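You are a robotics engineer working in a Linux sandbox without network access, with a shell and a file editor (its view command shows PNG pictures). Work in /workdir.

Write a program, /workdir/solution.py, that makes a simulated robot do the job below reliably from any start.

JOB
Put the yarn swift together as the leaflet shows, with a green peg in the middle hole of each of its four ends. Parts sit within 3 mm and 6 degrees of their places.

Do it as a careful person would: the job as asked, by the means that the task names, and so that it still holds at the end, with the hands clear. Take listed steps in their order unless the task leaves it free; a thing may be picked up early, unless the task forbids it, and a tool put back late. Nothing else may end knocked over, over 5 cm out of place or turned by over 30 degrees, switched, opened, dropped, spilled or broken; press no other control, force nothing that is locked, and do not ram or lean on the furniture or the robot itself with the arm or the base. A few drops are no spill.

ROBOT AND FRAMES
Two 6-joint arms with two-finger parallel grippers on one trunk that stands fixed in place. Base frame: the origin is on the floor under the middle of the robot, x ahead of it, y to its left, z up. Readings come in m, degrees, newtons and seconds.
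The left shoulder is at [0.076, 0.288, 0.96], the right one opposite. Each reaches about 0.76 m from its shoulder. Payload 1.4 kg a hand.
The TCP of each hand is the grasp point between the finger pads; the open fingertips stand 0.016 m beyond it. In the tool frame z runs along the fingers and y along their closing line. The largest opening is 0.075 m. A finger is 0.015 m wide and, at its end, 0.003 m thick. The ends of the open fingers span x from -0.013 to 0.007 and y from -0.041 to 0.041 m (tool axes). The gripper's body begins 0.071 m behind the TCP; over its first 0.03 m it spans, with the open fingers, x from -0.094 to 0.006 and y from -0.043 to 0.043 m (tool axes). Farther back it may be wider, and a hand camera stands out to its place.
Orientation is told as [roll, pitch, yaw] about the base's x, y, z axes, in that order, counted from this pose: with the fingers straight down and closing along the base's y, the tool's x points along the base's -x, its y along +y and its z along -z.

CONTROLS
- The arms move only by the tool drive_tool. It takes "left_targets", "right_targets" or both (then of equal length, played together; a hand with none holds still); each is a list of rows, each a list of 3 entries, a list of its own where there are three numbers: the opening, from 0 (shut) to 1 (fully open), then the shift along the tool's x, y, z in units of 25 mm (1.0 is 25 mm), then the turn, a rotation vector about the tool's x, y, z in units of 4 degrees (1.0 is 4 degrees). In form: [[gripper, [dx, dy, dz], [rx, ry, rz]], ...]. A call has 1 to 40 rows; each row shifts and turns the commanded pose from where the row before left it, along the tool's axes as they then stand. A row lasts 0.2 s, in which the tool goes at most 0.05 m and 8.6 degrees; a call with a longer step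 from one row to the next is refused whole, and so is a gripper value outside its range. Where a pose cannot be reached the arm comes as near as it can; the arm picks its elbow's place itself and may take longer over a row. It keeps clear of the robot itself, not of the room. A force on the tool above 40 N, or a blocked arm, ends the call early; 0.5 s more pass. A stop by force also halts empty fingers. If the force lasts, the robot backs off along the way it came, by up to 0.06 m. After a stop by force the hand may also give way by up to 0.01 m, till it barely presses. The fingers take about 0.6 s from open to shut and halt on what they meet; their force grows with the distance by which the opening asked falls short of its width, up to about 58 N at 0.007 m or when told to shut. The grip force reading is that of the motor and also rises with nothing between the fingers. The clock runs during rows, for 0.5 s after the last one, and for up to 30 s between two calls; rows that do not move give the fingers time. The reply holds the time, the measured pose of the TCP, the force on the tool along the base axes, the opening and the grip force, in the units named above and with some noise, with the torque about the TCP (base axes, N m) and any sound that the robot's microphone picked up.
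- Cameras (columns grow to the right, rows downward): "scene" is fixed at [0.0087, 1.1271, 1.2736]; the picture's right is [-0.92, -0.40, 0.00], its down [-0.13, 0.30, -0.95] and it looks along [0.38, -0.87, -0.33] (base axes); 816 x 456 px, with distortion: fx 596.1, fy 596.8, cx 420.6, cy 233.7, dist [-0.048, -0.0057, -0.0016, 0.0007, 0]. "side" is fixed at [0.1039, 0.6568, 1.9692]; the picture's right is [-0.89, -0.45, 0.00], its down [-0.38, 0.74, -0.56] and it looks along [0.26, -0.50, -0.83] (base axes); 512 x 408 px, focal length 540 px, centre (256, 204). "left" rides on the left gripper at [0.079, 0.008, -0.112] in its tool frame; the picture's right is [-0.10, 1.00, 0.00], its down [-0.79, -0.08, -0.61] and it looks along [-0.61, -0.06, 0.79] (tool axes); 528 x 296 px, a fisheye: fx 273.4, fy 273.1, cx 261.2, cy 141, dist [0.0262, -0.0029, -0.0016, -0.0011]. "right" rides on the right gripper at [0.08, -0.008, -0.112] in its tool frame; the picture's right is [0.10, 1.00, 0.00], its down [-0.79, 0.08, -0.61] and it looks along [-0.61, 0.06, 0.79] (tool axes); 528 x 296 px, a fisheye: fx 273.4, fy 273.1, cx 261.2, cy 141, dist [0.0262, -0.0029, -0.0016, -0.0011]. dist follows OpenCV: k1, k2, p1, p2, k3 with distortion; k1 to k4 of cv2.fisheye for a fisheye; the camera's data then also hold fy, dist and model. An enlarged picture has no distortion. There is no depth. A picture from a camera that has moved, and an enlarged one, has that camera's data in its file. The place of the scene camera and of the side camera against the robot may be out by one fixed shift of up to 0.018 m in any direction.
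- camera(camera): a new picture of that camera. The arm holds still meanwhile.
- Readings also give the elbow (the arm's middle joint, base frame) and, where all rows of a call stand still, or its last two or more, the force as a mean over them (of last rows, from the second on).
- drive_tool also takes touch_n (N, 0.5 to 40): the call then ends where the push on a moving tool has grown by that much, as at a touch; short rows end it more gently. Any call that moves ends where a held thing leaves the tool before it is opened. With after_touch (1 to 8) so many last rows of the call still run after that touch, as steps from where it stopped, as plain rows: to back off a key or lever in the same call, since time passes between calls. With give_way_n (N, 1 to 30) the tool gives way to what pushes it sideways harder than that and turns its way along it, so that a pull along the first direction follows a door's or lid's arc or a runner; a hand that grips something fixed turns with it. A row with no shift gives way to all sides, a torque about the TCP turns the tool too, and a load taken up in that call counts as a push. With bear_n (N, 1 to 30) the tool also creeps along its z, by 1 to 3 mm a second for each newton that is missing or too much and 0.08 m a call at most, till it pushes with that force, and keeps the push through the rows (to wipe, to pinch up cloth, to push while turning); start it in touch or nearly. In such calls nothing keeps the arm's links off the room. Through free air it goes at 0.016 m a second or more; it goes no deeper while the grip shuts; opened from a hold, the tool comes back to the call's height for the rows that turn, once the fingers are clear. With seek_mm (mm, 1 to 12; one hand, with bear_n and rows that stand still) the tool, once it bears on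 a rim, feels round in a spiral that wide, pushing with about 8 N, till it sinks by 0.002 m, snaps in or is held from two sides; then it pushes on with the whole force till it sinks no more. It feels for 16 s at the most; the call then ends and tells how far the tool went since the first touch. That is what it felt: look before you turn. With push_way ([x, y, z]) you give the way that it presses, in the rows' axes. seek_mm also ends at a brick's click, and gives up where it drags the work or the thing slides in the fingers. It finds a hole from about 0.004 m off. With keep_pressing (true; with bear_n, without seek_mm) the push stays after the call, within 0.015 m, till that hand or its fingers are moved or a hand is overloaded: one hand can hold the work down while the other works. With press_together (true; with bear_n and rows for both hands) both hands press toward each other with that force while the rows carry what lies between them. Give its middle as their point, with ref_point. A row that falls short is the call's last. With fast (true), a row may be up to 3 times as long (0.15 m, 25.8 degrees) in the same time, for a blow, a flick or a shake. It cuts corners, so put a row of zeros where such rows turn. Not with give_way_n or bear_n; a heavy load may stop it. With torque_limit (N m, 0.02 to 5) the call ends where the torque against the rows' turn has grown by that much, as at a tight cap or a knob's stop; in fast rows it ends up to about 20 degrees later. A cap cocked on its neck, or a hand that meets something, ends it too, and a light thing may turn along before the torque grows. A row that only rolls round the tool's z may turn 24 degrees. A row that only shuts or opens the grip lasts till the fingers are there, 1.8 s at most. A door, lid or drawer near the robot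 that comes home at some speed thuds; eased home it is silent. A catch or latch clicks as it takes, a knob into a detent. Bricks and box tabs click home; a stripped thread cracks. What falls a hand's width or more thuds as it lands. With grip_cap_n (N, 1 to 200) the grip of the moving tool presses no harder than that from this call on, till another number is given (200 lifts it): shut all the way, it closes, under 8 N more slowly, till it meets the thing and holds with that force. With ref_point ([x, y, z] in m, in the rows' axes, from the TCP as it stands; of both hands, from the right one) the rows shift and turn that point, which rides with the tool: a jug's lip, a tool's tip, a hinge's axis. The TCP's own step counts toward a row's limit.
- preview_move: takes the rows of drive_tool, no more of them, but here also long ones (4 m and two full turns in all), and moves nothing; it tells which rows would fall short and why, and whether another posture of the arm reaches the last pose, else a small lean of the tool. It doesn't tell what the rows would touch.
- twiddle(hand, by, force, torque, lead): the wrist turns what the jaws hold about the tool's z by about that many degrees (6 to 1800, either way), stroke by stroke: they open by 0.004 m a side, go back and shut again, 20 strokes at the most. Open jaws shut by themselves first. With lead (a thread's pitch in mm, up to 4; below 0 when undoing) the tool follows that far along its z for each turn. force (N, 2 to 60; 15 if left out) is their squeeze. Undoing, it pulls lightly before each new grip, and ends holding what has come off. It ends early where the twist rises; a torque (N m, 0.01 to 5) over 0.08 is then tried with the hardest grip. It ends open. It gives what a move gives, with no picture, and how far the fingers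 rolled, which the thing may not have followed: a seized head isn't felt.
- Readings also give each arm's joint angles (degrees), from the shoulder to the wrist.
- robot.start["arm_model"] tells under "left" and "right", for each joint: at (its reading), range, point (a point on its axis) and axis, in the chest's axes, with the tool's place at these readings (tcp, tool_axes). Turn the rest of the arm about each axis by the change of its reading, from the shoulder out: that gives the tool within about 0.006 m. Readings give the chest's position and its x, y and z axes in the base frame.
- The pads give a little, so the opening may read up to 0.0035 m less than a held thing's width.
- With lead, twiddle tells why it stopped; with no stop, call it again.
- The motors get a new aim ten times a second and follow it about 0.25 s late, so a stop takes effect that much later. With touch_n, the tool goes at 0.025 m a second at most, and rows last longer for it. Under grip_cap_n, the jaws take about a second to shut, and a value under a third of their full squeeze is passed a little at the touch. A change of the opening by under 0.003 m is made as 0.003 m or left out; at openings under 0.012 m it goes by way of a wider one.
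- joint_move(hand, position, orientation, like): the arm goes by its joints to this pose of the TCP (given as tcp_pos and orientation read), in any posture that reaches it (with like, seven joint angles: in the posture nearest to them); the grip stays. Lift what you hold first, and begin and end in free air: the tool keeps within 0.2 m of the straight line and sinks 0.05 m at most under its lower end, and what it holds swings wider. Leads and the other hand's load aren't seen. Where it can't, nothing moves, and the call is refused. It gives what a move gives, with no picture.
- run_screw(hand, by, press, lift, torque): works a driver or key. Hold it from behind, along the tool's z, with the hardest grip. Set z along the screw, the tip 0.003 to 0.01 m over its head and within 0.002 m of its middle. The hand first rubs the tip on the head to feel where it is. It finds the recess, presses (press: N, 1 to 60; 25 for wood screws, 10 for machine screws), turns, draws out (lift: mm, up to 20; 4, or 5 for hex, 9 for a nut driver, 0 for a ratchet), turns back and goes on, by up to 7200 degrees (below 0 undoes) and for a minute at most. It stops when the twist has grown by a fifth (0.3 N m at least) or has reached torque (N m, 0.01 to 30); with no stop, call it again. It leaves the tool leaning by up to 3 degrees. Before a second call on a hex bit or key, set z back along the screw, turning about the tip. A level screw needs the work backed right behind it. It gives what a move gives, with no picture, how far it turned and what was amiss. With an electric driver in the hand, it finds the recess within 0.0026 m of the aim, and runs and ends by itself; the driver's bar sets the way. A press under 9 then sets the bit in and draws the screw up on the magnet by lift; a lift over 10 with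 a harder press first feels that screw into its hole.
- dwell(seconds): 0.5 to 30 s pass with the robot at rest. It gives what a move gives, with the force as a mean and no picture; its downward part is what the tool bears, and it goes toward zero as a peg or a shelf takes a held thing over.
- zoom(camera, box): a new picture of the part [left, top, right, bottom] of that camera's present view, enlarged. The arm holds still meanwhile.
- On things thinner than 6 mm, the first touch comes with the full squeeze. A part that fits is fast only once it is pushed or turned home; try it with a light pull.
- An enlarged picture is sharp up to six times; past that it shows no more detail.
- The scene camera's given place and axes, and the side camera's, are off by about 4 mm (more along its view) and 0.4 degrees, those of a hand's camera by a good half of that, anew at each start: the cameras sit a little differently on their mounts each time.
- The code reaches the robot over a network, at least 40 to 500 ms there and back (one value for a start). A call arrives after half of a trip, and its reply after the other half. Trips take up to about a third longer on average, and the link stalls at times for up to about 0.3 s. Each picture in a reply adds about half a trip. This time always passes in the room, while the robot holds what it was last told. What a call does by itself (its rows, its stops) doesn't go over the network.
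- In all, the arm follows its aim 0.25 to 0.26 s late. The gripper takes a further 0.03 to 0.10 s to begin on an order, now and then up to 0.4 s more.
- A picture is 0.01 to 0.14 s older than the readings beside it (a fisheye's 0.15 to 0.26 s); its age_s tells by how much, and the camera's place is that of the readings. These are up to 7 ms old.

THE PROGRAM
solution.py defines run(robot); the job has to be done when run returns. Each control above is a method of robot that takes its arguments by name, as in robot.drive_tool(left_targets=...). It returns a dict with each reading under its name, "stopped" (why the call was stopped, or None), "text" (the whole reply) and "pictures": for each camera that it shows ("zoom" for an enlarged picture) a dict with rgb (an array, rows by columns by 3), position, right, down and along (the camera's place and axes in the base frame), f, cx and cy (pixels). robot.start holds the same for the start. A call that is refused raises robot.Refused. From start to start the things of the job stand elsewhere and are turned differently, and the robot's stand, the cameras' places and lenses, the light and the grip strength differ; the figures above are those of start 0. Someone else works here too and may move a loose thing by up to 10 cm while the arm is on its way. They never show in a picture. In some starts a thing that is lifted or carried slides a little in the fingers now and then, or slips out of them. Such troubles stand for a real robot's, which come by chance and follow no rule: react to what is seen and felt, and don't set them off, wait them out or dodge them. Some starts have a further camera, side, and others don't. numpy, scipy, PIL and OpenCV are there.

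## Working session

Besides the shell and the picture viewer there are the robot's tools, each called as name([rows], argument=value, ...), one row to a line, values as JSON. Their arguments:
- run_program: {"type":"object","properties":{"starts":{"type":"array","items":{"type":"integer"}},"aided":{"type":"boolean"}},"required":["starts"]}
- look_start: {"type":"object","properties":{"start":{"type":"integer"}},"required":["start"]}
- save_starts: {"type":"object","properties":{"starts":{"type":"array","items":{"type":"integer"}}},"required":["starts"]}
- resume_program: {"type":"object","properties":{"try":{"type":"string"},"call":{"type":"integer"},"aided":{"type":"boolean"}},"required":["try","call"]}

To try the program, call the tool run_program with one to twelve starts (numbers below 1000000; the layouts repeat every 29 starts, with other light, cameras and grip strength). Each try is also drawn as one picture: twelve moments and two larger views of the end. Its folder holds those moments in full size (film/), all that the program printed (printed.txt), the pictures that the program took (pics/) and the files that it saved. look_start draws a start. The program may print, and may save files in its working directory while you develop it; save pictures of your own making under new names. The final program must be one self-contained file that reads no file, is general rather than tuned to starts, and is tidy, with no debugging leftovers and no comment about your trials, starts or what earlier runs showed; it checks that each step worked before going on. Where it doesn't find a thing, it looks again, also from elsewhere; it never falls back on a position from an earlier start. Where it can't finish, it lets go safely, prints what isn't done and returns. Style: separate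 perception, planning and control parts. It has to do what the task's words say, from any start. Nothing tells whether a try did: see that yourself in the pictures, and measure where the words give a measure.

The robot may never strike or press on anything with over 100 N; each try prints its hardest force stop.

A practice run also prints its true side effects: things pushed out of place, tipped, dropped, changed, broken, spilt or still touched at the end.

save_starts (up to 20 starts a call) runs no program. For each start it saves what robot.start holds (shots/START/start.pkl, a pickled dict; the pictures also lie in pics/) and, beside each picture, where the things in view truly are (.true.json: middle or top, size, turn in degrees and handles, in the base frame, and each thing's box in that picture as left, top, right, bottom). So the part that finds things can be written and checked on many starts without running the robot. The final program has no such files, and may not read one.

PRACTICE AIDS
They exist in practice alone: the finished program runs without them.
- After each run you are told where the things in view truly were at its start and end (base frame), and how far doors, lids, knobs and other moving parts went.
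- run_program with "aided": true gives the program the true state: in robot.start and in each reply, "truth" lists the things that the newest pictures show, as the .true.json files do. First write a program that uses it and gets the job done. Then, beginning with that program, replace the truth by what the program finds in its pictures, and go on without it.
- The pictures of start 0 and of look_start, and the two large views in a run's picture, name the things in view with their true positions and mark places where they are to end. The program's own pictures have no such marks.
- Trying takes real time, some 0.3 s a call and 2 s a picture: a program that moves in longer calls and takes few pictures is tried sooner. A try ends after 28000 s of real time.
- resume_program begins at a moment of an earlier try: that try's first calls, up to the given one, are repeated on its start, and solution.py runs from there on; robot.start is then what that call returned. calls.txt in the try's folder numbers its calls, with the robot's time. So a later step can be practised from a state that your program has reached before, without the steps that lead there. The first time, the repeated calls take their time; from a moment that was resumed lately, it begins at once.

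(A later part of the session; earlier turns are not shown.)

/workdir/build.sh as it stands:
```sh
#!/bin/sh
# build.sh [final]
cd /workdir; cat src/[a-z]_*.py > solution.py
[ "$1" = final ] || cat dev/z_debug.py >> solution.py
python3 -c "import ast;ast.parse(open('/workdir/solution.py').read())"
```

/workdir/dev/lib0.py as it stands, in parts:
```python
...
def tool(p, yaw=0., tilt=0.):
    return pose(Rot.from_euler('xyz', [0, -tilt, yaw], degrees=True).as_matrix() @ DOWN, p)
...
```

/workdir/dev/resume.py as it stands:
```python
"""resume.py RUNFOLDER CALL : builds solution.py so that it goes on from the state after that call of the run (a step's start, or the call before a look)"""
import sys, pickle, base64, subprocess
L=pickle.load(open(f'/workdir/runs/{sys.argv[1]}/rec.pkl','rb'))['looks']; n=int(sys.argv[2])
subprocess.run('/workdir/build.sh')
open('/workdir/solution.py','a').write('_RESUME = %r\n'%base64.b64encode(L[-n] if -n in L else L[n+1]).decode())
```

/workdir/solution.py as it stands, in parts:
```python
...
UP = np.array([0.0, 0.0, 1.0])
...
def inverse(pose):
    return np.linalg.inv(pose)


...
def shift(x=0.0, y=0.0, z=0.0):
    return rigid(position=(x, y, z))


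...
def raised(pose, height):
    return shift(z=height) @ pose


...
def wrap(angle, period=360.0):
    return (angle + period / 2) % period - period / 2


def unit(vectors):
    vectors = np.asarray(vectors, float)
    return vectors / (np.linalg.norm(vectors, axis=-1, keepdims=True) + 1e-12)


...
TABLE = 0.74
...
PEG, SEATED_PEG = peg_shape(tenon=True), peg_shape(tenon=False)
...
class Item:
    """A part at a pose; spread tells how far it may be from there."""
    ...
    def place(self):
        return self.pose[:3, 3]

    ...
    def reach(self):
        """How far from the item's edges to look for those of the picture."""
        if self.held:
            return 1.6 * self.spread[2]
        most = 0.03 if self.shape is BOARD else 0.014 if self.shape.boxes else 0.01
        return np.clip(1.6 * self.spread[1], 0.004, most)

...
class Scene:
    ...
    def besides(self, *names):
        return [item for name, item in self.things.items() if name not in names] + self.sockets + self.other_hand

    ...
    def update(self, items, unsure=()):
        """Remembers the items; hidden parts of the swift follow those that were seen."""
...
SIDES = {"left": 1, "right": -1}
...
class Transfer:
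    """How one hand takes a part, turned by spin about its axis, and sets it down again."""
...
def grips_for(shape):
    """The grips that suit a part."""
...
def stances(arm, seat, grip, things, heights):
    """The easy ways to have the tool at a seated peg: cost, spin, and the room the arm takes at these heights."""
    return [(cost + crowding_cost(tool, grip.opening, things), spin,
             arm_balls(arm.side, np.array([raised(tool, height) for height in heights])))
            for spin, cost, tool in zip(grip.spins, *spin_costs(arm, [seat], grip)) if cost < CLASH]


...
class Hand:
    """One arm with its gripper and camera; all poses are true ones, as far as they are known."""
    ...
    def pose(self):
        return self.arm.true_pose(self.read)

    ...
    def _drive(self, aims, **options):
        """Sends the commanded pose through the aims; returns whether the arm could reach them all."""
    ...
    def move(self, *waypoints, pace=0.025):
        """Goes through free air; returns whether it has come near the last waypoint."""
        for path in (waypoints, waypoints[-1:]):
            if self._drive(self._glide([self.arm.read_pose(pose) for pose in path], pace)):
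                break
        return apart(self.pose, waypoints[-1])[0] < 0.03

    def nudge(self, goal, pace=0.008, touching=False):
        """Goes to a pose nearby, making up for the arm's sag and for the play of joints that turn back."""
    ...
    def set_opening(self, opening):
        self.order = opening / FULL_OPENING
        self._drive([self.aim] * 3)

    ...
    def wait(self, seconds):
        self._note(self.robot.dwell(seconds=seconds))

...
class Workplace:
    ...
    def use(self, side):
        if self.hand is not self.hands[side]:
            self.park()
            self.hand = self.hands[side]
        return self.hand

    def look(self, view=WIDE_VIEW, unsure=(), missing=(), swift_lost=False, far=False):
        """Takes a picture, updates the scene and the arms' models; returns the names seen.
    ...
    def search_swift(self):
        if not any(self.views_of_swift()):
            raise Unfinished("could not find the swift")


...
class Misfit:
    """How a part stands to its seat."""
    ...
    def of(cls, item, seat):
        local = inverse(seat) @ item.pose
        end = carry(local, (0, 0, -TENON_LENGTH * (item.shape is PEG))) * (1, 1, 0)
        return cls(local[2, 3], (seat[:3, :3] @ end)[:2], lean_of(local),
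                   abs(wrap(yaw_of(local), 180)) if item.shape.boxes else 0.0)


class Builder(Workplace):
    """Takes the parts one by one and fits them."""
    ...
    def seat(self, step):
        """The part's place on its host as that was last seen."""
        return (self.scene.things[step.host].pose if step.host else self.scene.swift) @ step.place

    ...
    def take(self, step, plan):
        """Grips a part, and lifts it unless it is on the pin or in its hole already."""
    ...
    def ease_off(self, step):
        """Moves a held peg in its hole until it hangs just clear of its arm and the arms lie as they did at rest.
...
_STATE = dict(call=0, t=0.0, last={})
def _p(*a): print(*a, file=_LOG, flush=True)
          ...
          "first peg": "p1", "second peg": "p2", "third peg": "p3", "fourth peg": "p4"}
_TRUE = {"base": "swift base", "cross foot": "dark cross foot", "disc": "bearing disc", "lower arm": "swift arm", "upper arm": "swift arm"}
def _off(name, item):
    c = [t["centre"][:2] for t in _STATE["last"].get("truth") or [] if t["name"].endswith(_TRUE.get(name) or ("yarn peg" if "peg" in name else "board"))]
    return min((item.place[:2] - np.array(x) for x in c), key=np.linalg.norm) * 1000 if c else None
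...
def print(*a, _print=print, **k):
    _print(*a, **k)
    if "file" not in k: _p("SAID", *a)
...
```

```bash
cd /workdir; cat > dev/rig.py <<'E'


# ---- grip rig (development only)
def _state():
    T=_STATE["last"].get("truth") or []
    b=[t for t in T if t['name'].endswith('base')]; arms=[t for t in T if t['name'].endswith('swift arm')]
    if not b or not arms: return None
    o=np.array(b[0]['centre'])
    return o,arms[0]['yaw'],[t for t in T if 'yarn peg' in t['name'] and np.linalg.norm((t['centre']-o)[:2])<0.13 and abs(t['centre'][2]-0.822)<0.012],max(min(t['tilt'],180-t['tilt']) for t in arms)
def _shaken(A,B,tcp):
    if not A or not B: return -1
    spin=wrap(B[1]-A[1],90); d=0
    for t in A[2]:
        if np.linalg.norm(tcp-t['centre'])<0.06: continue
        u=min(B[2],key=lambda u:np.linalg.norm(np.subtract(u['centre'],t['centre'])),default=None)
        d=max(d,99 if u is None or np.linalg.norm(np.subtract(u['centre'],t['centre']))>0.03 else abs(wrap(u['yaw']-t['yaw']-spin,360)))
    return d
def _shut(hand,how):
    def jaw(w,cap): hand.order=w/75; hand._drive([hand.aim],grip_cap_n=cap)
    if how=='soft': jaw(0,3); A=_state(); jaw(0,200)
    if how=='fast': jaw(0,200); A=_state()
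    if how=='cap8': jaw(0,8); A=_state(); jaw(0,200)
    if how=='step': jaw(21,200); jaw(18,200); A=_state(); jaw(14,200); jaw(0,200)
    return A
_HOWS,_OFF,_ROUNDS=('soft','fast','cap8'),0.0025,(9,6)
def _rig(self):
    rng=np.random.default_rng(_STATE['call']); scene=self.scene; reach=Builder.reach_for
    for rnd in range(_ROUNDS[0]):
        step=self.steps[rng.integers(4)]; name=step.name; hand=self.use(list(SIDES)[int(scene.things[name].place[1]<0)])
        self.search_swift()
        holds=[Transfer(hand.arm,g,s,s,c) for g in grips_for(SEATED_PEG)[2:8:2] for c,s,_ in stances(hand.arm,scene.things[name].pose,g,scene.besides(name),(0.0,)) if c<3]
        if not holds: continue
        plan=holds[rng.integers(len(holds))]; reach(self,name,plan,False)
        for k in range(_ROUNDS[1]):
            how=_HOWS[rng.integers(len(_HOWS))]; rec={}
            def reach_for(self,name,plan,exactly):
                hand.nudge(scene.things[name].pose@plan.grip.tool@shift(y=rng.uniform(-_OFF,_OFF))); self.look()
                P=inverse(hand.pose)@scene.things[name].pose; a=P[:3,2]; p=P[:3,3]-(P[:3,3]@a)*a
                rec.update(y=1000*p[1],roll=np.degrees(a[1]),read=hand.read,A=_state(),n=_STATE['call'],
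                           ang=np.degrees(np.arccos(abs(unit((scene.things[name].place-scene.swift[:3,3])[:2])@hand.pose[:2,1]))))
            def shut(hand):
                rec['B']=_shut(hand,how); rec['m']=1000*(inverse(rec['read'])@hand.read)[:3,3]; hand.wait(1.0); rec['C']=_state()
            Builder.reach_for,Hand.shut_softly=reach_for,shut
            tcp=scene.things[name].place+0.04*UP
            try: self.take(step,plan)
            finally:
                Builder.reach_for=reach
                if 'C' in rec:
                    d=_shaken(rec['A'],rec['C'],tcp)
                    _p('RIG grip',rec['n'],how,step.host[:2],'ang %.0f y %.1f roll %.1f'%(rec['ang'],rec['y'],rec['roll']),'m %.1f %.1f %.1f'%tuple(rec['m']),'first %d then %d'%(_shaken(rec['A'],rec['B'],tcp),d),
                       'base %.1f tilt %d'%(1000*np.linalg.norm(rec['C'][0]-rec['A'][0]),rec['C'][3]) if rec['A'] and rec['C'] else '')
            if d>2.5: hand.wait(8.0)
            A=_state(); self.ease_off(step); B=_state(); lift=Misfit.of(scene.things[name],self.seat(step)).height
            scene.things[name]=Item(SEATED_PEG,hand.pose@self.load.pose); self.load=None; scene.built[name]=scene.built[step.host]@step.place
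            hand.set_opening(0.04); hand.wait(1.0); C=_state(); e=_shaken(B,C,tcp)
            _p('RIG open',_STATE['call'],'lift %.1f ease %d then %d'%(1000*lift,_shaken(A,B,tcp),e))
            if max(d,e)>2.5: break
            self.look(unsure=[name])
        hand.move(raised(hand.pose,0.09),pace=0.012)
        if max(d,e)>2.5:
            hand.wait(8.0); self.search_swift(); S=_state()
            if S and len(S[2])<4: return _p('RIG peg lost')
_build=Builder.build
def _build_and_rig(self):
    _build(self); S=_state()
    print("BUILT", _STATE['call'], S and (len(S[2]),[round(1000*t['centre'][2]) for t in S[2]],S[3]))
    try: _rig(self)
    except Exception: _p('RIG ended',_tb.format_exc()[-600:])
    self.load=None; self.hand.set_opening(0.04); self.hand.move(raised(self.hand.pose,max(0,TABLE+0.2-self.hand.pose[2,3])))
Builder.build=_build_and_rig
E
grep -n "^STEP second" runs/060_start183/trace.txt | cut -c1-40; python3 dev/resume.py 060_start183 303; cat dev/rig.py >> solution.py; echo '_ROUNDS=(2,3)' >> solution.py
```

```text
304:STEP second peg #303 seat [0.318 -0.
```

resume_program(try="runs/060_start183", call=303, aided=true)

```text
start 183: the program ran to its end; ended at 707 s after 120 calls; force stops 0; side effects: swift peg on the floor; picture: runs/064_start183/film.png
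truly, at the start (base frame, m): swift base middle [0.408, -0.045, 0.77], turned 162.0 degrees; dark cross foot middle [0.454, 0.302, 0.763], turned 2.0 degrees; bearing disc middle [0.612, -0.124, 0.749], turned -95.0 degrees; swift arm middle [0.452, 0.382, 0.763], turned 2.0 degrees; swift arm middle [0.449, 0.462, 0.763], turned 2.0 degrees; green yarn peg middle [0.378, -0.213, 0.798], turned -88.0 degrees; green yarn peg middle [0.38, -0.313, 0.798], turned -88.0 degrees; green yarn peg middle [0.478, -0.21, 0.798], turned -88.0 degrees; green yarn peg middle [0.48, -0.31, 0.798], turned -88.0 degrees; swift peg board middle [0.479, -0.27, 0.752], turned -88.0 degrees; swift bar board middle [0.452, 0.382, 0.747], turned -88.0 degrees
truly, at the end (base frame, m): swift base middle [0.353, 0.011, 0.77], turned 95.0 degrees; dark cross foot middle [0.354, 0.011, 0.749], turned 5.0 degrees; bearing disc middle [0.353, 0.012, 0.764], turned -62.0 degrees; swift arm middle [0.353, 0.011, 0.779], turned 24.0 degrees; swift arm middle [0.353, 0.011, 0.779], turned 114.0 degrees; green yarn peg middle [0.322, -0.562, 0.008], turned 23.0 degrees; green yarn peg middle [0.449, 0.053, 0.822], turned -78.0 degrees; green yarn peg middle [0.264, 0.162, 0.748], turned 152.0 degrees; green yarn peg middle [0.539, -0.022, 0.748], turned -134.0 degrees; closet door middle [0.327, -0.666, 1.056], slid to 0.88 (shut 0.0, open 0.88); swift bar board middle [0.452, 0.382, 0.747], turned -88.0 degrees; swift peg board middle [0.478, -0.27, 0.752], turned -88.0 degrees
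truly, parts that move: closet door slides from 0 (shut) to 880 (open) mm: 880 at the start, 880 to 880 on the way, 880 at the end
BUILT 64 (4, [822, 822, 822, 822], 0)
The yarn swift is together.
```

```bash
cd /workdir; grep -A8 "^RIG ended" runs/064_start183/trace.txt; grep "^RIG\|END" runs/064_start183/trace.txt
```

```text
RIG grip 75 cap8 lo ang 60 y 2.9 roll 0.0 m 0.1 0.4 0.7 first 1 then 1 base 0.0 tilt 0
RIG open 88 lift 1.8 ease 0 then 0
RIG grip 92 fast lo ang 90 y 1.6 roll 0.2 m 0.1 -0.3 0.2 first 0 then 0 base 0.0 tilt 0
RIG open 98 lift -1.4 ease 0 then 0
RIG grip 101 fast lo ang 90 y 2.5 roll 0.0 m 0.1 0.1 0.5 first 99 then 99 base 19.9 tilt 3
RIG open 110 lift 0.5 ease 22 then 67
RIG peg lost
END real 610s cpu 32s calls 120
```

```bash
cd /workdir; python3 - <<'E'
s=open('dev/rig.py').read()
s=s.replace("    if how=='fast'","    if how=='soft1': jaw(0,1); A=_state(); jaw(0,200)\n    if how=='fast'")
s=s.replace("_HOWS,_OFF,_ROUNDS=('soft','fast','cap8'),0.0025,(9,6)","_HOWS,_OFF,_ROUNDS=('soft','soft','soft1','soft1','fast'),0.0018,(8,6)")
open('dev/rig.py','w').write(s)
E
./build.sh; cat dev/rig.py >> solution.py; python3 -c "import ast;ast.parse(open('solution.py').read())"; df -h /workdir | tail -1
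```

```text
/dev/vda        252G   16G   66G  20% /
```

run_program(starts=[186,187,188,189,190,191,192,203,204,205,206,207], aided=true)

```text
start 186: the program ran to its end; ended at 565 s after 376 calls; force stops 0; side effects: none; picture: runs/065_start186/film.png
truly, at the start (base frame, m): swift base middle [0.438, 0.037, 0.77], turned 10.0 degrees; dark cross foot middle [0.436, 0.238, 0.763], turned 0.0 degrees; bearing disc middle [0.606, -0.195, 0.752], turned 154.0 degrees; swift arm middle [0.435, 0.318, 0.763], turned 0.0 degrees; swift arm middle [0.435, 0.398, 0.763], turned 0.0 degrees; green yarn peg middle [0.355, -0.27, 0.798], turned -85.0 degrees; green yarn peg middle [0.363, -0.369, 0.798], turned -85.0 degrees; green yarn peg middle [0.455, -0.262, 0.798], turned -85.0 degrees; green yarn peg middle [0.462, -0.361, 0.798], turned -85.0 degrees; closet door middle [0.327, -0.716, 1.056], slid to 0.88 (shut 0.0, open 0.88); swift bar board middle [0.435, 0.318, 0.747], turned -90.0 degrees; swift peg board middle [0.459, -0.321, 0.752], turned -85.0 degrees
truly, at the end (base frame, m): swift base middle [0.436, 0.055, 0.77], turned 5.0 degrees; dark cross foot middle [0.436, 0.054, 0.749], turned -85.0 degrees; bearing disc middle [0.435, 0.055, 0.764], turned -146.0 degrees; swift arm middle [0.435, 0.055, 0.779], turned 18.0 degrees; swift arm middle [0.435, 0.055, 0.779], turned -71.0 degrees; green yarn peg middle [0.542, 0.152, 0.751], turned 4.0 degrees; green yarn peg middle [0.635, -0.002, 0.748], turned -146.0 degrees; green yarn peg middle [0.483, 0.182, 0.748], turned 85.0 degrees; green yarn peg middle [0.335, 0.022, 0.822], turned -2.0 degrees; swift bar board middle [0.435, 0.318, 0.747], turned -90.0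 degrees; swift peg board middle [0.458, -0.322, 0.752], turned -85.0 degrees; closet door middle [0.327, -0.716, 1.056], slid to 0.88 (shut 0.0, open 0.88)
truly, parts that move: closet door slides from 0 (shut) to 880 (open) mm: 880 at the start, 880 to 880 on the way, 880 at the end
BUILT 347 (4, [822, 822, 822, 822], 0)
The yarn swift is together.

start 187: the program ran to its end; ended at 670 s after 442 calls; force stops 0; side effects: none; picture: runs/065_start187/film.png
truly, at the start (base frame, m): swift base middle [0.446, 0.01, 0.77], turned 0.0 degrees; dark cross foot middle [0.488, 0.238, 0.763], turned 2.0 degrees; bearing disc middle [0.609, -0.168, 0.749], turned -88.0 degrees; swift arm middle [0.469, 0.337, 0.763], turned -173.0 degrees; swift arm middle [0.483, 0.398, 0.763], turned 2.0 degrees; green yarn peg middle [0.417, -0.242, 0.798], turned -93.0 degrees; green yarn peg middle [0.412, -0.342, 0.798], turned -93.0 degrees; green yarn peg middle [0.517, -0.247, 0.798], turned -93.0 degrees; green yarn peg middle [0.512, -0.347, 0.798], turned -93.0 degrees; closet door middle [0.377, -0.716, 1.056], slid to 0.88 (shut 0.0, open 0.88); swift peg board middle [0.514, -0.307, 0.752], turned -93.0 degrees; swift bar board middle [0.486, 0.318, 0.747], turned -88.0 degrees
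truly, at the end (base frame, m): swift base middle [0.441, 0.008, 0.77], turned -3.0 degrees; dark cross foot middle [0.441, 0.008, 0.749], turned -93.0 degrees; bearing disc middle [0.441, 0.008, 0.764], turned -41.0 degrees; swift arm middle [0.441, 0.008, 0.779], turned -175.0 degrees; swift arm middle [0.441, 0.008, 0.779], turned -86.0 degrees; green yarn peg middle [0.353, 0.082, 0.748], turned 57.0 degrees; green yarn peg middle [0.546, 0.018, 0.822], turned -51.0 degrees; green yarn peg middle [0.361, 0.175, 0.748], turned 100.0 degrees; green yarn peg middle [0.449, -0.097, 0.822], turned 16.0 degrees; swift bar board middle [0.486, 0.318, 0.747], turned -88.0 degrees; swift peg board middle [0.513, -0.308, 0.752], turned -93.0 degrees; closet door middle [0.377, -0.716, 1.056], slid to 0.88 (shut 0.0, open 0.88)
truly, parts that move: closet door slides from 0 (shut) to 880 (open) mm: 880 at the start, 880 to 880 on the way, 880 at the end
BUILT 371 (4, [822, 822, 822, 822], 0)
The yarn swift is together.

start 188: the program ran to its end; ended at 739 s after 532 calls; force stops 0; side effects: swift peg on the floor; picture: runs/065_start188/film.png
truly, at the start (base frame, m): swift base middle [0.497, 0.041, 0.77], turned -12.0 degrees; dark cross foot middle [0.495, 0.349, 0.763], turned 2.0 degrees; bearing disc middle [0.669, -0.235, 0.752], turned -48.0 degrees; swift arm middle [0.492, 0.429, 0.763], turned 2.0 degrees; swift arm middle [0.489, 0.509, 0.763], turned 2.0 degrees; green yarn peg middle [0.41, -0.138, 0.798], turned -92.0 degrees; green yarn peg middle [0.407, -0.238, 0.798], turned -92.0 degrees; green yarn peg middle [0.51, -0.141, 0.798], turned -92.0 degrees; green yarn peg middle [0.507, -0.241, 0.798], turned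 -92.0 degrees; swift bar board middle [0.492, 0.429, 0.747], turned -88.0 degrees; swift peg board middle [0.508, -0.201, 0.752], turned -92.0 degrees
truly, at the end (base frame, m): swift base middle [0.434, 0.063, 0.77], turned -41.0 degrees; dark cross foot middle [0.434, 0.063, 0.749], turned 49.0 degrees; bearing disc middle [0.434, 0.063, 0.764], turned 99.0 degrees; swift arm middle [0.434, 0.064, 0.779], turned 25.0 degrees; swift arm middle [0.434, 0.064, 0.779], turned 116.0 degrees; green yarn peg middle [0.527, 0.2, 0.748], turned -83.0 degrees; green yarn peg middle [0.529, 0.109, 0.822], turned -30.0 degrees; green yarn peg middle [0.093, 0.373, 0.008], turned -151.0 degrees; green yarn peg middle [0.515, -0.179, 0.754], turned -122.0 degrees; closet door middle [0.377, -0.616, 1.056], slid to 0.88 (shut 0.0, open 0.88); swift bar board middle [0.492, 0.429, 0.747], turned -88.0 degrees; swift peg board middle [0.507, -0.2, 0.752], turned -91.0 degrees
truly, parts that move: closet door slides from 0 (shut) to 880 (open) mm: 880 at the start, 880 to 880 on the way, 880 at the end
BUILT 516 (4, [822, 822, 822, 822], 0)
The yarn swift is together.

start 189: the program ran to its end; ended at 767 s after 394 calls; force stops 0; side effects: none; picture: runs/065_start189/film.png
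truly, at the start (base frame, m): swift base middle [0.457, 0.047, 0.77], turned 34.0 degrees; dark cross foot middle [0.448, 0.243, 0.763], turned 5.0 degrees; bearing disc middle [0.66, -0.242, 0.746], turned 127.0 degrees; swift arm middle [0.417, 0.33, 0.763], turned 11.0 degrees; swift arm middle [0.433, 0.403, 0.763], turned 5.0 degrees; green yarn peg middle [0.355, -0.255, 0.798], turned -90.0 degrees; green yarn peg middle [0.355, -0.355, 0.798], turned -90.0 degrees; green yarn peg middle [0.455, -0.255, 0.798], turned -90.0 degrees; green yarn peg middle [0.455, -0.355, 0.798], turned -90.0 degrees; swift peg board middle [0.455, -0.315, 0.752], turned -90.0 degrees; swift bar board middle [0.441, 0.323, 0.747], turned -85.0 degrees
truly, at the end (base frame, m): swift base middle [0.409, -0.039, 0.77], turned 9.0 degrees; dark cross foot middle [0.409, -0.039, 0.749], turned -81.0 degrees; bearing disc middle [0.409, -0.038, 0.764], turned -171.0 degrees; swift arm middle [0.409, -0.039, 0.78], turned 4.0 degrees; swift arm middle [0.409, -0.039, 0.781], turned -86.0 degrees; green yarn peg middle [0.54, -0.081, 0.748], turned -44.0 degrees; green yarn peg middle [0.542, -0.132, 0.748], turned 95.0 degrees; green yarn peg middle [0.405, 0.068, 0.823], turned -29.0 degrees; green yarn peg middle [0.266, 0.073, 0.748], turned 108.0 degrees; swift bar board middle [0.441, 0.323, 0.747], turned -85.0 degrees; swift peg board middle [0.453, -0.316, 0.752], turned -90.0 degrees; closet door middle [0.327, -0.716, 1.056], slid to 0.88 (shut 0.0, open 0.88)
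truly, parts that move: closet door slides from 0 (shut) to 880 (open) mm: 880 at the start, 880 to 880 on the way, 880 at the end
BUILT 375 (4, [822, 822, 822, 822], 0)
The yarn swift is together.

start 190: the program ran to its end; ended at 828 s after 445 calls; force stops 0; side effects: swift peg does not stay where it was left; picture: runs/065_start190/film.png
truly, at the start (base frame, m): swift base middle [0.466, 0.01, 0.77], turned -158.0 degrees; dark cross foot middle [0.402, 0.288, 0.763], turned 5.0 degrees; bearing disc middle [0.549, -0.11, 0.746], turned 18.0 degrees; swift arm middle [0.503, 0.375, 0.762], turned -1.0 degrees; swift arm middle [0.389, 0.448, 0.763], turned 5.0 degrees; green yarn peg middle [0.305, -0.205, 0.798], turned -90.0 degrees; green yarn peg middle [0.305, -0.305, 0.798], turned -90.0 degrees; green yarn peg middle [0.405, -0.205, 0.798], turned -90.0 degrees; green yarn peg middle [0.405, -0.305, 0.798], turned -90.0 degrees; swift peg board middle [0.405, -0.265, 0.752], turned -90.0 degrees; swift bar board middle [0.396, 0.368, 0.747], turned -85.0 degrees; yarn swift leaflet middle [0.756, 0.045, 0.873], turned -98.0 degrees
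truly, at the end (base frame, m): swift base middle [0.347, 0.006, 0.77], turned -82.0 degrees; dark cross foot middle [0.347, 0.005, 0.749], turned 8.0 degrees; bearing disc middle [0.347, 0.006, 0.764], turned -16.0 degrees; swift arm middle [0.347, 0.006, 0.781], turned -134.0 degrees; swift arm middle [0.347, 0.006, 0.781], turned -45.0 degrees; green yarn peg middle [0.422, 0.083, 0.82], turned -123.0 degrees; green yarn peg middle [0.276, -0.068, 0.829], turned 168.0 degrees; green yarn peg middle [0.274, 0.079, 0.825], turned -146.0 degrees; green yarn peg middle [0.421, -0.069, 0.825], turned -80.0 degrees; swift bar board middle [0.396, 0.368, 0.747], turned -85.0 degrees; closet door middle [0.277, -0.666, 1.056], slid to 0.88 (shut 0.0, open 0.88); swift peg board middle [0.403, -0.265, 0.752], turned -90.0 degrees
truly, parts that move: closet door slides from 0 (shut) to 880 (open) mm: 880 at the start, 880 to 880 on the way, 880 at the end
BUILT 346 (4, [822, 822, 822, 822], 0)
The yarn swift is together.

start 191: the program ran to its end; ended at 1155 s after 666 calls; force stops 0; side effects: swift peg on the floor; picture: runs/065_start191/film.png
truly, at the start (base frame, m): swift base middle [0.598, 0.077, 0.77], turned -75.0 degrees; dark cross foot middle [0.528, 0.355, 0.763], turned 14.0 degrees; bearing disc middle [0.655, -0.209, 0.752], turned 101.0 degrees; swift arm middle [0.508, 0.433, 0.763], turned 14.0 degrees; swift arm middle [0.488, 0.51, 0.763], turned 14.0 degrees; green yarn peg middle [0.396, -0.145, 0.798], turned -93.0 degrees; green yarn peg middle [0.39, -0.245, 0.798], turned -93.0 degrees; green yarn peg middle [0.496, -0.151, 0.798], turned -93.0 degrees; green yarn peg middle [0.49, -0.251, 0.798], turned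 -93.0 degrees; swift peg board middle [0.492, -0.211, 0.752], turned -93.0 degrees; swift bar board middle [0.508, 0.433, 0.747], turned -76.0 degrees
truly, at the end (base frame, m): swift base middle [0.395, 0.097, 0.77], turned -43.0 degrees; dark cross foot middle [0.395, 0.097, 0.749], turned 47.0 degrees; bearing disc middle [0.395, 0.097, 0.764], turned 26.0 degrees; swift arm middle [0.395, 0.097, 0.779], turned 99.0 degrees; swift arm middle [0.395, 0.096, 0.779], turned -171.0 degrees; green yarn peg middle [0.866, 0.388, 0.748], turned 40.0 degrees; green yarn peg middle [0.476, -0.076, 0.748], turned -93.0 degrees; green yarn peg middle [-0.17, 0.442, 0.008], turned 126.0 degrees; green yarn peg middle [0.499, 0.112, 0.822], turned 163.0 degrees; closet door middle [0.377, -0.616, 1.056], slid to 0.88 (shut 0.0, open 0.88); swift peg board middle [0.491, -0.212, 0.752], turned -93.0 degrees; swift bar board middle [0.508, 0.433, 0.747], turned -76.0 degrees
truly, parts that move: closet door slides from 0 (shut) to 880 (open) mm: 880 at the start, 880 to 880 on the way, 880 at the end
BUILT 416 (4, [822, 822, 822, 822], 0)
The yarn swift is together.

start 192: the program ran to its end; ended at 1229 s after 719 calls; force stops 0; side effects: none; picture: runs/065_start192/film.png
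truly, at the start (base frame, m): swift base middle [0.512, 0.088, 0.77], turned 123.0 degrees; dark cross foot middle [0.465, 0.332, 0.763], turned 4.0 degrees; bearing disc middle [0.548, -0.249, 0.752], turned 4.0 degrees; swift arm middle [0.459, 0.412, 0.763], turned 4.0 degrees; swift arm middle [0.454, 0.491, 0.763], turned 4.0 degrees; green yarn peg middle [0.373, -0.153, 0.798], turned -96.0 degrees; green yarn peg middle [0.362, -0.252, 0.798], turned -96.0 degrees; green yarn peg middle [0.473, -0.164, 0.798], turned -96.0 degrees; green yarn peg middle [0.462, -0.263, 0.798], turned -96.0 degrees; closet door middle [0.327, -0.616, 1.056], slid to 0.88 (shut 0.0, open 0.88); swift bar board middle [0.459, 0.412, 0.747], turned -86.0 degrees; swift peg board middle [0.466, -0.223, 0.752], turned -96.0 degrees
truly, at the end (base frame, m): swift base middle [0.413, 0.048, 0.77], turned 119.0 degrees; dark cross foot middle [0.413, 0.048, 0.749], turned 29.0 degrees; bearing disc middle [0.413, 0.048, 0.764], turned 27.0 degrees; swift arm middle [0.413, 0.048, 0.779], turned -62.0 degrees; swift arm middle [0.413, 0.048, 0.779], turned 28.0 degrees; green yarn peg middle [0.364, 0.141, 0.822], turned -82.0 degrees; green yarn peg middle [0.424, -0.069, 0.748], turned -104.0 degrees; green yarn peg middle [0.57, 0.058, 0.748], turned -98.0 degrees; green yarn peg middle [0.32, -0.001, 0.822], turned -48.0 degrees; closet door middle [0.327, -0.616, 1.056], slid to 0.88 (shut 0.0, open 0.88); swift bar board middle [0.46, 0.409, 0.747], turned -86.0 degrees; swift peg board middle [0.464, -0.225, 0.752], turned -96.0 degrees
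truly, parts that move: closet door slides from 0 (shut) to 880 (open) mm: 880 at the start, 880 to 880 on the way, 880 at the end
Trying again: the base is not where it was.
Trying again: the left hand was stopped (stopped in row 9 (left hand): the held thing left the tool; the commanded pose is now the measured one).
Trying again: the left hand was stopped (stopped in row 8 (left hand): the held thing left the tool; the commanded pose is now the measured one).
BUILT 462 (4, [822, 822, 822, 822], 0)
The yarn swift is together.

start 203: the program ran to its end; ended at 916 s after 585 calls; force stops 0; side effects: none; picture: runs/065_start203/film.png
truly, at the start (base frame, m): swift base middle [0.494, -0.008, 0.77], turned -12.0 degrees; dark cross foot middle [0.486, 0.196, 0.763], turned -14.0 degrees; bearing disc middle [0.653, -0.287, 0.752], turned -36.0 degrees; swift arm middle [0.505, 0.273, 0.763], turned -14.0 degrees; swift arm middle [0.524, 0.351, 0.763], turned -14.0 degrees; green yarn peg middle [0.411, -0.324, 0.798], turned -84.0 degrees; green yarn peg middle [0.421, -0.423, 0.798], turned -84.0 degrees; green yarn peg middle [0.51, -0.313, 0.798], turned -84.0 degrees; green yarn peg middle [0.521, -0.412, 0.798], turned -84.0 degrees; swift peg board middle [0.516, -0.373, 0.752], turned -84.0 degrees; swift bar board middle [0.505, 0.273, 0.747], turned -104.0 degrees
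truly, at the end (base frame, m): swift base middle [0.443, -0.09, 0.77], turned 5.0 degrees; dark cross foot middle [0.443, -0.09, 0.749], turned -85.0 degrees; bearing disc middle [0.443, -0.09, 0.764], turned 20.0 degrees; swift arm middle [0.443, -0.09, 0.779], turned 6.0 degrees; swift arm middle [0.443, -0.09, 0.779], turned -85.0 degrees; green yarn peg middle [0.351, -0.112, 0.833], turned -117.0 degrees; green yarn peg middle [0.452, -0.195, 0.822], turned -55.0 degrees; green yarn peg middle [0.574, 0.064, 0.748], turned 67.0 degrees; green yarn peg middle [0.547, -0.137, 0.748], turned 58.0 degrees; swift bar board middle [0.505, 0.273, 0.747], turned -104.0 degrees; swift peg board middle [0.514, -0.37, 0.752], turned -84.0 degrees
truly, parts that move: closet door slides from 0 (shut) to 880 (open) mm: 880 at the start, 880 to 880 on the way, 880 at the end
Trying again: the left hand was stopped (stopped in row 7 (left hand): the held thing left the tool; the commanded pose is now the measured one).
BUILT 501 (4, [822, 822, 822, 822], 0)
The yarn swift is together.

start 204: the program ran to its end; ended at 867 s after 570 calls; force stops 0; side effects: swift peg on the floor; picture: runs/065_start204/film.png
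truly, at the start (base frame, m): swift base middle [0.441, -0.059, 0.77], turned 149.0 degrees; dark cross foot middle [0.459, 0.229, 0.763], turned 2.0 degrees; bearing disc middle [0.55, -0.354, 0.752], turned -74.0 degrees; swift arm middle [0.539, 0.32, 0.763], turned 6.0 degrees; swift arm middle [0.453, 0.388, 0.763], turned 2.0 degrees; green yarn peg middle [0.354, -0.231, 0.798], turned -98.0 degrees; green yarn peg middle [0.34, -0.33, 0.798], turned -98.0 degrees; green yarn peg middle [0.453, -0.245, 0.798], turned -98.0 degrees; green yarn peg middle [0.439, -0.344, 0.798], turned -98.0 degrees; swift bar board middle [0.456, 0.309, 0.747], turned -88.0 degrees; swift peg board middle [0.444, -0.305, 0.752], turned -98.0 degrees
truly, at the end (base frame, m): swift base middle [0.387, 0.011, 0.77], turned 102.0 degrees; dark cross foot middle [0.387, 0.011, 0.749], turned 12.0 degrees; bearing disc middle [0.387, 0.011, 0.764], turned 5.0 degrees; swift arm middle [0.387, 0.011, 0.779], turned -88.0 degrees; swift arm middle [0.387, 0.01, 0.779], turned 2.0 degrees; green yarn peg middle [0.384, 0.116, 0.822], turned -123.0 degrees; green yarn peg middle [0.321, -0.125, 0.748], turned 100.0 degrees; green yarn peg middle [0.492, 0.013, 0.822], turned -77.0 degrees; green yarn peg middle [0.189, 0.154, 0.008], turned 149.0 degrees; swift peg board middle [0.443, -0.305, 0.752], turned -98.0 degrees; swift bar board middle [0.456, 0.309, 0.747], turned -88.0 degrees; closet door middle [0.327, -0.716, 1.056], slid to 0.88 (shut 0.0, open 0.88)
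truly, parts that move: closet door slides from 0 (shut) to 880 (open) mm: 880 at the start, 880 to 880 on the way, 880 at the end
BUILT 360 (4, [822, 822, 822, 822], 0)
The yarn swift is together.

start 205: the program ran to its end; ended at 735 s after 440 calls; force stops 0; side effects: swift peg on the floor; picture: runs/065_start205/film.png
truly, at the start (base frame, m): swift base middle [0.541, 0.052, 0.77], turned 13.0 degrees; dark cross foot middle [0.491, 0.337, 0.763], turned 1.0 degrees; bearing disc middle [0.57, -0.18, 0.752], turned 65.0 degrees; swift arm middle [0.49, 0.417, 0.763], turned 1.0 degrees; swift arm middle [0.488, 0.497, 0.763], turned 1.0 degrees; green yarn peg middle [0.402, -0.13, 0.798], turned -91.0 degrees; green yarn peg middle [0.4, -0.23, 0.798], turned -91.0 degrees; green yarn peg middle [0.502, -0.132, 0.798], turned -91.0 degrees; green yarn peg middle [0.5, -0.232, 0.798], turned -91.0 degrees; closet door middle [0.377, -0.616, 1.056], slid to 0.88 (shut 0.0, open 0.88); swift bar board middle [0.49, 0.417, 0.747], turned -89.0 degrees; swift peg board middle [0.501, -0.192, 0.752], turned -91.0 degrees
truly, at the end (base frame, m): swift base middle [0.397, 0.076, 0.77], turned -49.0 degrees; dark cross foot middle [0.398, 0.076, 0.749], turned 41.0 degrees; bearing disc middle [0.397, 0.076, 0.764], turned 152.0 degrees; swift arm middle [0.397, 0.076, 0.779], turned -18.0 degrees; swift arm middle [0.397, 0.076, 0.779], turned 71.0 degrees; green yarn peg middle [0.431, 0.176, 0.822], turned -52.0 degrees; green yarn peg middle [0.364, -0.023, 0.822], turned -55.0 degrees; green yarn peg middle [0.226, -0.144, 0.008], turned 163.0 degrees; green yarn peg middle [0.489, 0.039, 0.833], turned -119.0 degrees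; closet door middle [0.377, -0.616, 1.056], slid to 0.88 (shut 0.0, open 0.88); swift bar board middle [0.49, 0.417, 0.747], turned -89.0 degrees; swift peg board middle [0.5, -0.192, 0.752], turned -91.0 degrees
truly, parts that move: closet door slides from 0 (shut) to 880 (open) mm: 880 at the start, 880 to 880 on the way, 880 at the end
BUILT 372 (4, [822, 822, 822, 822], 0)
The yarn swift is together.

start 206: the program ran to its end; ended at 770 s after 529 calls; force stops 0; side effects: none; picture: runs/065_start206/film.png
truly, at the start (base frame, m): swift base middle [0.546, 0.168, 0.77], turned 5.0 degrees; dark cross foot middle [0.529, 0.28, 0.763], turned 5.0 degrees; bearing disc middle [0.647, -0.143, 0.752], turned -78.0 degrees; swift arm middle [0.522, 0.36, 0.763], turned 5.0 degrees; swift arm middle [0.514, 0.44, 0.763], turned 5.0 degrees; green yarn peg middle [0.406, -0.197, 0.798], turned -80.0 degrees; green yarn peg middle [0.423, -0.295, 0.798], turned -80.0 degrees; green yarn peg middle [0.505, -0.18, 0.798], turned -80.0 degrees; green yarn peg middle [0.522, -0.278, 0.798], turned -80.0 degrees; swift peg board middle [0.515, -0.239, 0.752], turned -80.0 degrees; swift bar board middle [0.522, 0.36, 0.747], turned -85.0 degrees
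truly, at the end (base frame, m): swift base middle [0.45, 0.041, 0.77], turned -56.0 degrees; dark cross foot middle [0.45, 0.042, 0.749], turned 34.0 degrees; bearing disc middle [0.451, 0.042, 0.764], turned 11.0 degrees; swift arm middle [0.45, 0.041, 0.779], turned -62.0 degrees; swift arm middle [0.45, 0.041, 0.779], turned 28.0 degrees; green yarn peg middle [0.471, 0.267, 0.754], turned 21.0 degrees; green yarn peg middle [0.559, -0.001, 0.748], turned -35.0 degrees; green yarn peg middle [0.401, 0.134, 0.822], turned -51.0 degrees; green yarn peg middle [0.357, -0.007, 0.822], turned 16.0 degrees; closet door middle [0.377, -0.666, 1.056], slid to 0.88 (shut 0.0, open 0.88); swift bar board middle [0.522, 0.36, 0.747], turned -85.0 degrees; swift peg board middle [0.513, -0.239, 0.752], turned -80.0 degrees
truly, parts that move: closet door slides from 0 (shut) to 880 (open) mm: 880 at the start, 880 to 880 on the way, 880 at the end
Trying again: the fourth peg is not where it was.
BUILT 399 (4, [822, 822, 822, 822], 0)
The yarn swift is together.

start 207: the program ran to its end; ended at 962 s after 673 calls; force stops 0; side effects: none; picture: runs/065_start207/film.png
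truly, at the start (base frame, m): swift base middle [0.535, 0.044, 0.77], turned 62.0 degrees; dark cross foot middle [0.581, 0.25, 0.763], turned 6.0 degrees; bearing disc middle [0.692, -0.359, 0.752], turned -99.0 degrees; swift arm middle [0.572, 0.329, 0.763], turned 6.0 degrees; swift arm middle [0.563, 0.409, 0.763], turned 6.0 degrees; green yarn peg middle [0.448, -0.261, 0.798], turned -89.0 degrees; green yarn peg middle [0.45, -0.361, 0.798], turned -89.0 degrees; green yarn peg middle [0.548, -0.26, 0.798], turned -89.0 degrees; green yarn peg middle [0.55, -0.36, 0.798], turned -89.0 degrees; closet door middle [0.427, -0.716, 1.056], slid to 0.88 (shut 0.0, open 0.88); swift bar board middle [0.572, 0.329, 0.747], turned -84.0 degrees; swift peg board middle [0.549, -0.32, 0.752], turned -89.0 degrees
truly, at the end (base frame, m): swift base middle [0.51, -0.05, 0.77], turned 0.0 degrees; dark cross foot middle [0.509, -0.049, 0.749], turned -90.0 degrees; bearing disc middle [0.51, -0.05, 0.764], turned -84.0 degrees; swift arm middle [0.51, -0.05, 0.779], turned -4.0 degrees; swift arm middle [0.51, -0.05, 0.779], turned -94.0 degrees; green yarn peg middle [0.405, -0.042, 0.822], turned -84.0 degrees; green yarn peg middle [0.503, -0.155, 0.822], turned -80.0 degrees; green yarn peg middle [0.517, 0.055, 0.822], turned 7.0 degrees; green yarn peg middle [0.61, -0.13, 0.748], turned 0.0 degrees; swift peg board middle [0.547, -0.32, 0.752], turned -89.0 degrees; closet door middle [0.427, -0.716, 1.056], slid to 0.88 (shut 0.0, open 0.88); swift bar board middle [0.572, 0.329, 0.747], turned -84.0 degrees
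truly, parts that move: closet door slides from 0 (shut) to 880 (open) mm: 880 at the start, 880 to 880 on the way, 880 at the end
BUILT 415 (4, [822, 822, 822, 822], 0)
The yarn swift is together.
```

```bash
cd /workdir; ./build.sh; cat > dev/t101.py <<'E'
import glob,re,sys,collections,numpy as np
G=[];O=[]
for f in sorted(sum([glob.glob('/workdir/runs/%s_*/trace.txt'%p) for p in sys.argv[1].split(',')],[])):
    for l in open(f):
        w=l.split()
        if l.startswith('RIG grip'):
            G.append(dict(s=f[-13:-10],n=w[2],how=w[3],arm=w[4],ang=float(w[6]),y=float(w[8]),roll=float(w[10]),m=list(map(float,w[12:15])),first=int(w[16]),then=int(w[18]),base=float(w[20]) if len(w)>20 else -1,tilt=w[22] if len(w)>20 else ''))
        if l.startswith('RIG open'): O.append((f[-13:-10],w[2],float(w[4]),int(w[6]),int(w[8]),G[-1]['then']))
        if l.startswith('RIG ended'): print(f,l)
for g in G: g['e']=g['y']-g['m'][1]
for how in sorted({g['how'] for g in G}):
    H=[g for g in G if g['how']==how]
    print(how,len(H),' '.join('|e|<%.1f: %d/%d'%(hi,sum(g['then']>2.5 for g in H if lo<=abs(g['e'])<hi),sum(lo<=abs(g['e'])<hi for g in H)) for lo,hi in((0,.5),(.5,1),(1,1.5),(1.5,2),(2,9))))
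for arm in('lo','up'): print(arm,' '.join('ang<%d: %d/%d'%(hi,sum(g['then']>2.5 for g in G if g['arm']==arm and lo<=g['ang']<hi),sum(g['arm']==arm and lo<=g['ang']<hi for g in G)) for lo,hi in((0,23),(23,53),(53,91))))
for g in G:
    if g['then']>2.5: print(g)
print('opens',len(O),[o for o in O if o[5]<3 and max(o[3:5])>2.5])
E
python3 dev/t101.py 064,065
```

```text
/workdir/runs/065_start188/trace.txt RIG ended ~~~^^^^^^^^^^

/workdir/runs/065_start189/trace.txt RIG ended Traceback (most recent call last):

/workdir/runs/065_start190/trace.txt RIG ended Traceback (most recent call last):

cap8 1 |e|<0.5: 0/0 |e|<1.0: 0/0 |e|<1.5: 0/0 |e|<2.0: 0/0 |e|<9.0: 0/1
fast 21 |e|<0.5: 0/5 |e|<1.0: 0/4 |e|<1.5: 0/4 |e|<2.0: 1/3 |e|<9.0: 2/5
soft 47 |e|<0.5: 0/11 |e|<1.0: 0/13 |e|<1.5: 2/12 |e|<2.0: 0/6 |e|<9.0: 3/5
soft1 44 |e|<0.5: 0/9 |e|<1.0: 0/13 |e|<1.5: 2/6 |e|<2.0: 0/10 |e|<9.0: 3/6
lo ang<23: 0/3 ang<53: 1/5 ang<91: 5/52
up ang<23: 0/2 ang<53: 0/3 ang<91: 7/48
{'s': '183', 'n': '101', 'how': 'fast', 'arm': 'lo', 'ang': 90.0, 'y': 2.5, 'roll': 0.0, 'm': [0.1, 0.1, 0.5], 'first': 99, 'then': 99, 'base': 19.9, 'tilt': '3', 'e': 2.4}
{'s': '186', 'n': '359', 'how': 'soft', 'arm': 'lo', 'ang': 45.0, 'y': -1.9, 'roll': 0.1, 'm': [1.3, 0.2, 0.7], 'first': 99, 'then': 99, 'base': 13.2, 'tilt': '3', 'e': -2.1}
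{'s': '187', 'n': '403', 'how': 'soft', 'arm': 'up', 'ang': 90.0, 'y': 0.5, 'roll': -0.3, 'm': [-0.6, -0.8, -1.3], 'first': 11, 'then': 11, 'base': 0.0, 'tilt': '0', 'e': 1.3}
{'s': '187', 'n': '427', 'how': 'soft', 'arm': 'lo', 'ang': 75.0, 'y': -1.2, 'roll': -0.0, 'm': [-1.2, 1.1, 0.6], 'first': 36, 'then': 99, 'base': 9.8, 'tilt': '5', 'e': -2.3}
{'s': '189', 'n': '387', 'how': 'soft1', 'arm': 'lo', 'ang': 74.0, 'y': -0.0, 'roll': -0.0, 'm': [-4.3, 1.1, -2.8], 'first': 99, 'then': 99, 'base': 27.5, 'tilt': '0', 'e': -1.1}
{'s': '190', 'n': '438', 'how': 'soft1', 'arm': 'lo', 'ang': 83.0, 'y': 3.5, 'roll': 2.6, 'm': [-2.6, 1.1, 1.0], 'first': 35, 'then': 102, 'base': 10.2, 'tilt': '4', 'e': 2.4}
{'s': '191', 'n': '650', 'how': 'soft', 'arm': 'up', 'ang': 90.0, 'y': -3.7, 'roll': 0.4, 'm': [-1.9, 1.3, -0.4], 'first': 44, 'then': 68, 'base': 9.2, 'tilt': '2', 'e': -5.0}
{'s': '192', 'n': '703', 'how': 'fast', 'arm': 'up', 'ang': 89.0, 'y': 1.4, 'roll': -0.1, 'm': [-1.4, -1.0, 0.2], 'first': 7, 'then': 24, 'base': 11.2, 'tilt': '7', 'e': 2.4}
{'s': '203', 'n': '565', 'how': 'fast', 'arm': 'up', 'ang': 90.0, 'y': -2.0, 'roll': 0.4, 'm': [-0.6, -0.2, -0.1], 'first': 21, 'then': 99, 'base': 13.0, 'tilt': '4', 'e': -1.8}
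{'s': '204', 'n': '555', 'how': 'soft1', 'arm': 'up', 'ang': 90.0, 'y': 2.8, 'roll': -0.2, 'm': [0.4, 0.3, 3.7], 'first': 22, 'then': 99, 'base': 21.6, 'tilt': '2', 'e': 2.5}
{'s': '205', 'n': '424', 'how': 'soft1', 'arm': 'up', 'ang': 89.0, 'y': -1.5, 'roll': 0.0, 'm': [-0.6, -0.1, 0.6], 'first': 48, 'then': 99, 'base': 17.9, 'tilt': '5', 'e': -1.4}
{'s': '206', 'n': '514', 'how': 'soft', 'arm': 'lo', 'ang': 90.0, 'y': -1.4, 'roll': 0.1, 'm': [-0.8, -0.0, -2.1], 'first': 56, 'then': 99, 'base': 5.4, 'tilt': '1', 'e': -1.4}
{'s': '207', 'n': '658', 'how': 'soft1', 'arm': 'up', 'ang': 90.0, 'y': -3.6, 'roll': 0.0, 'm': [0.2, -0.1, 1.7], 'first': 99, 'then': 99, 'base': 4.0, 'tilt': '0', 'e': -3.5}
opens 111 []
```

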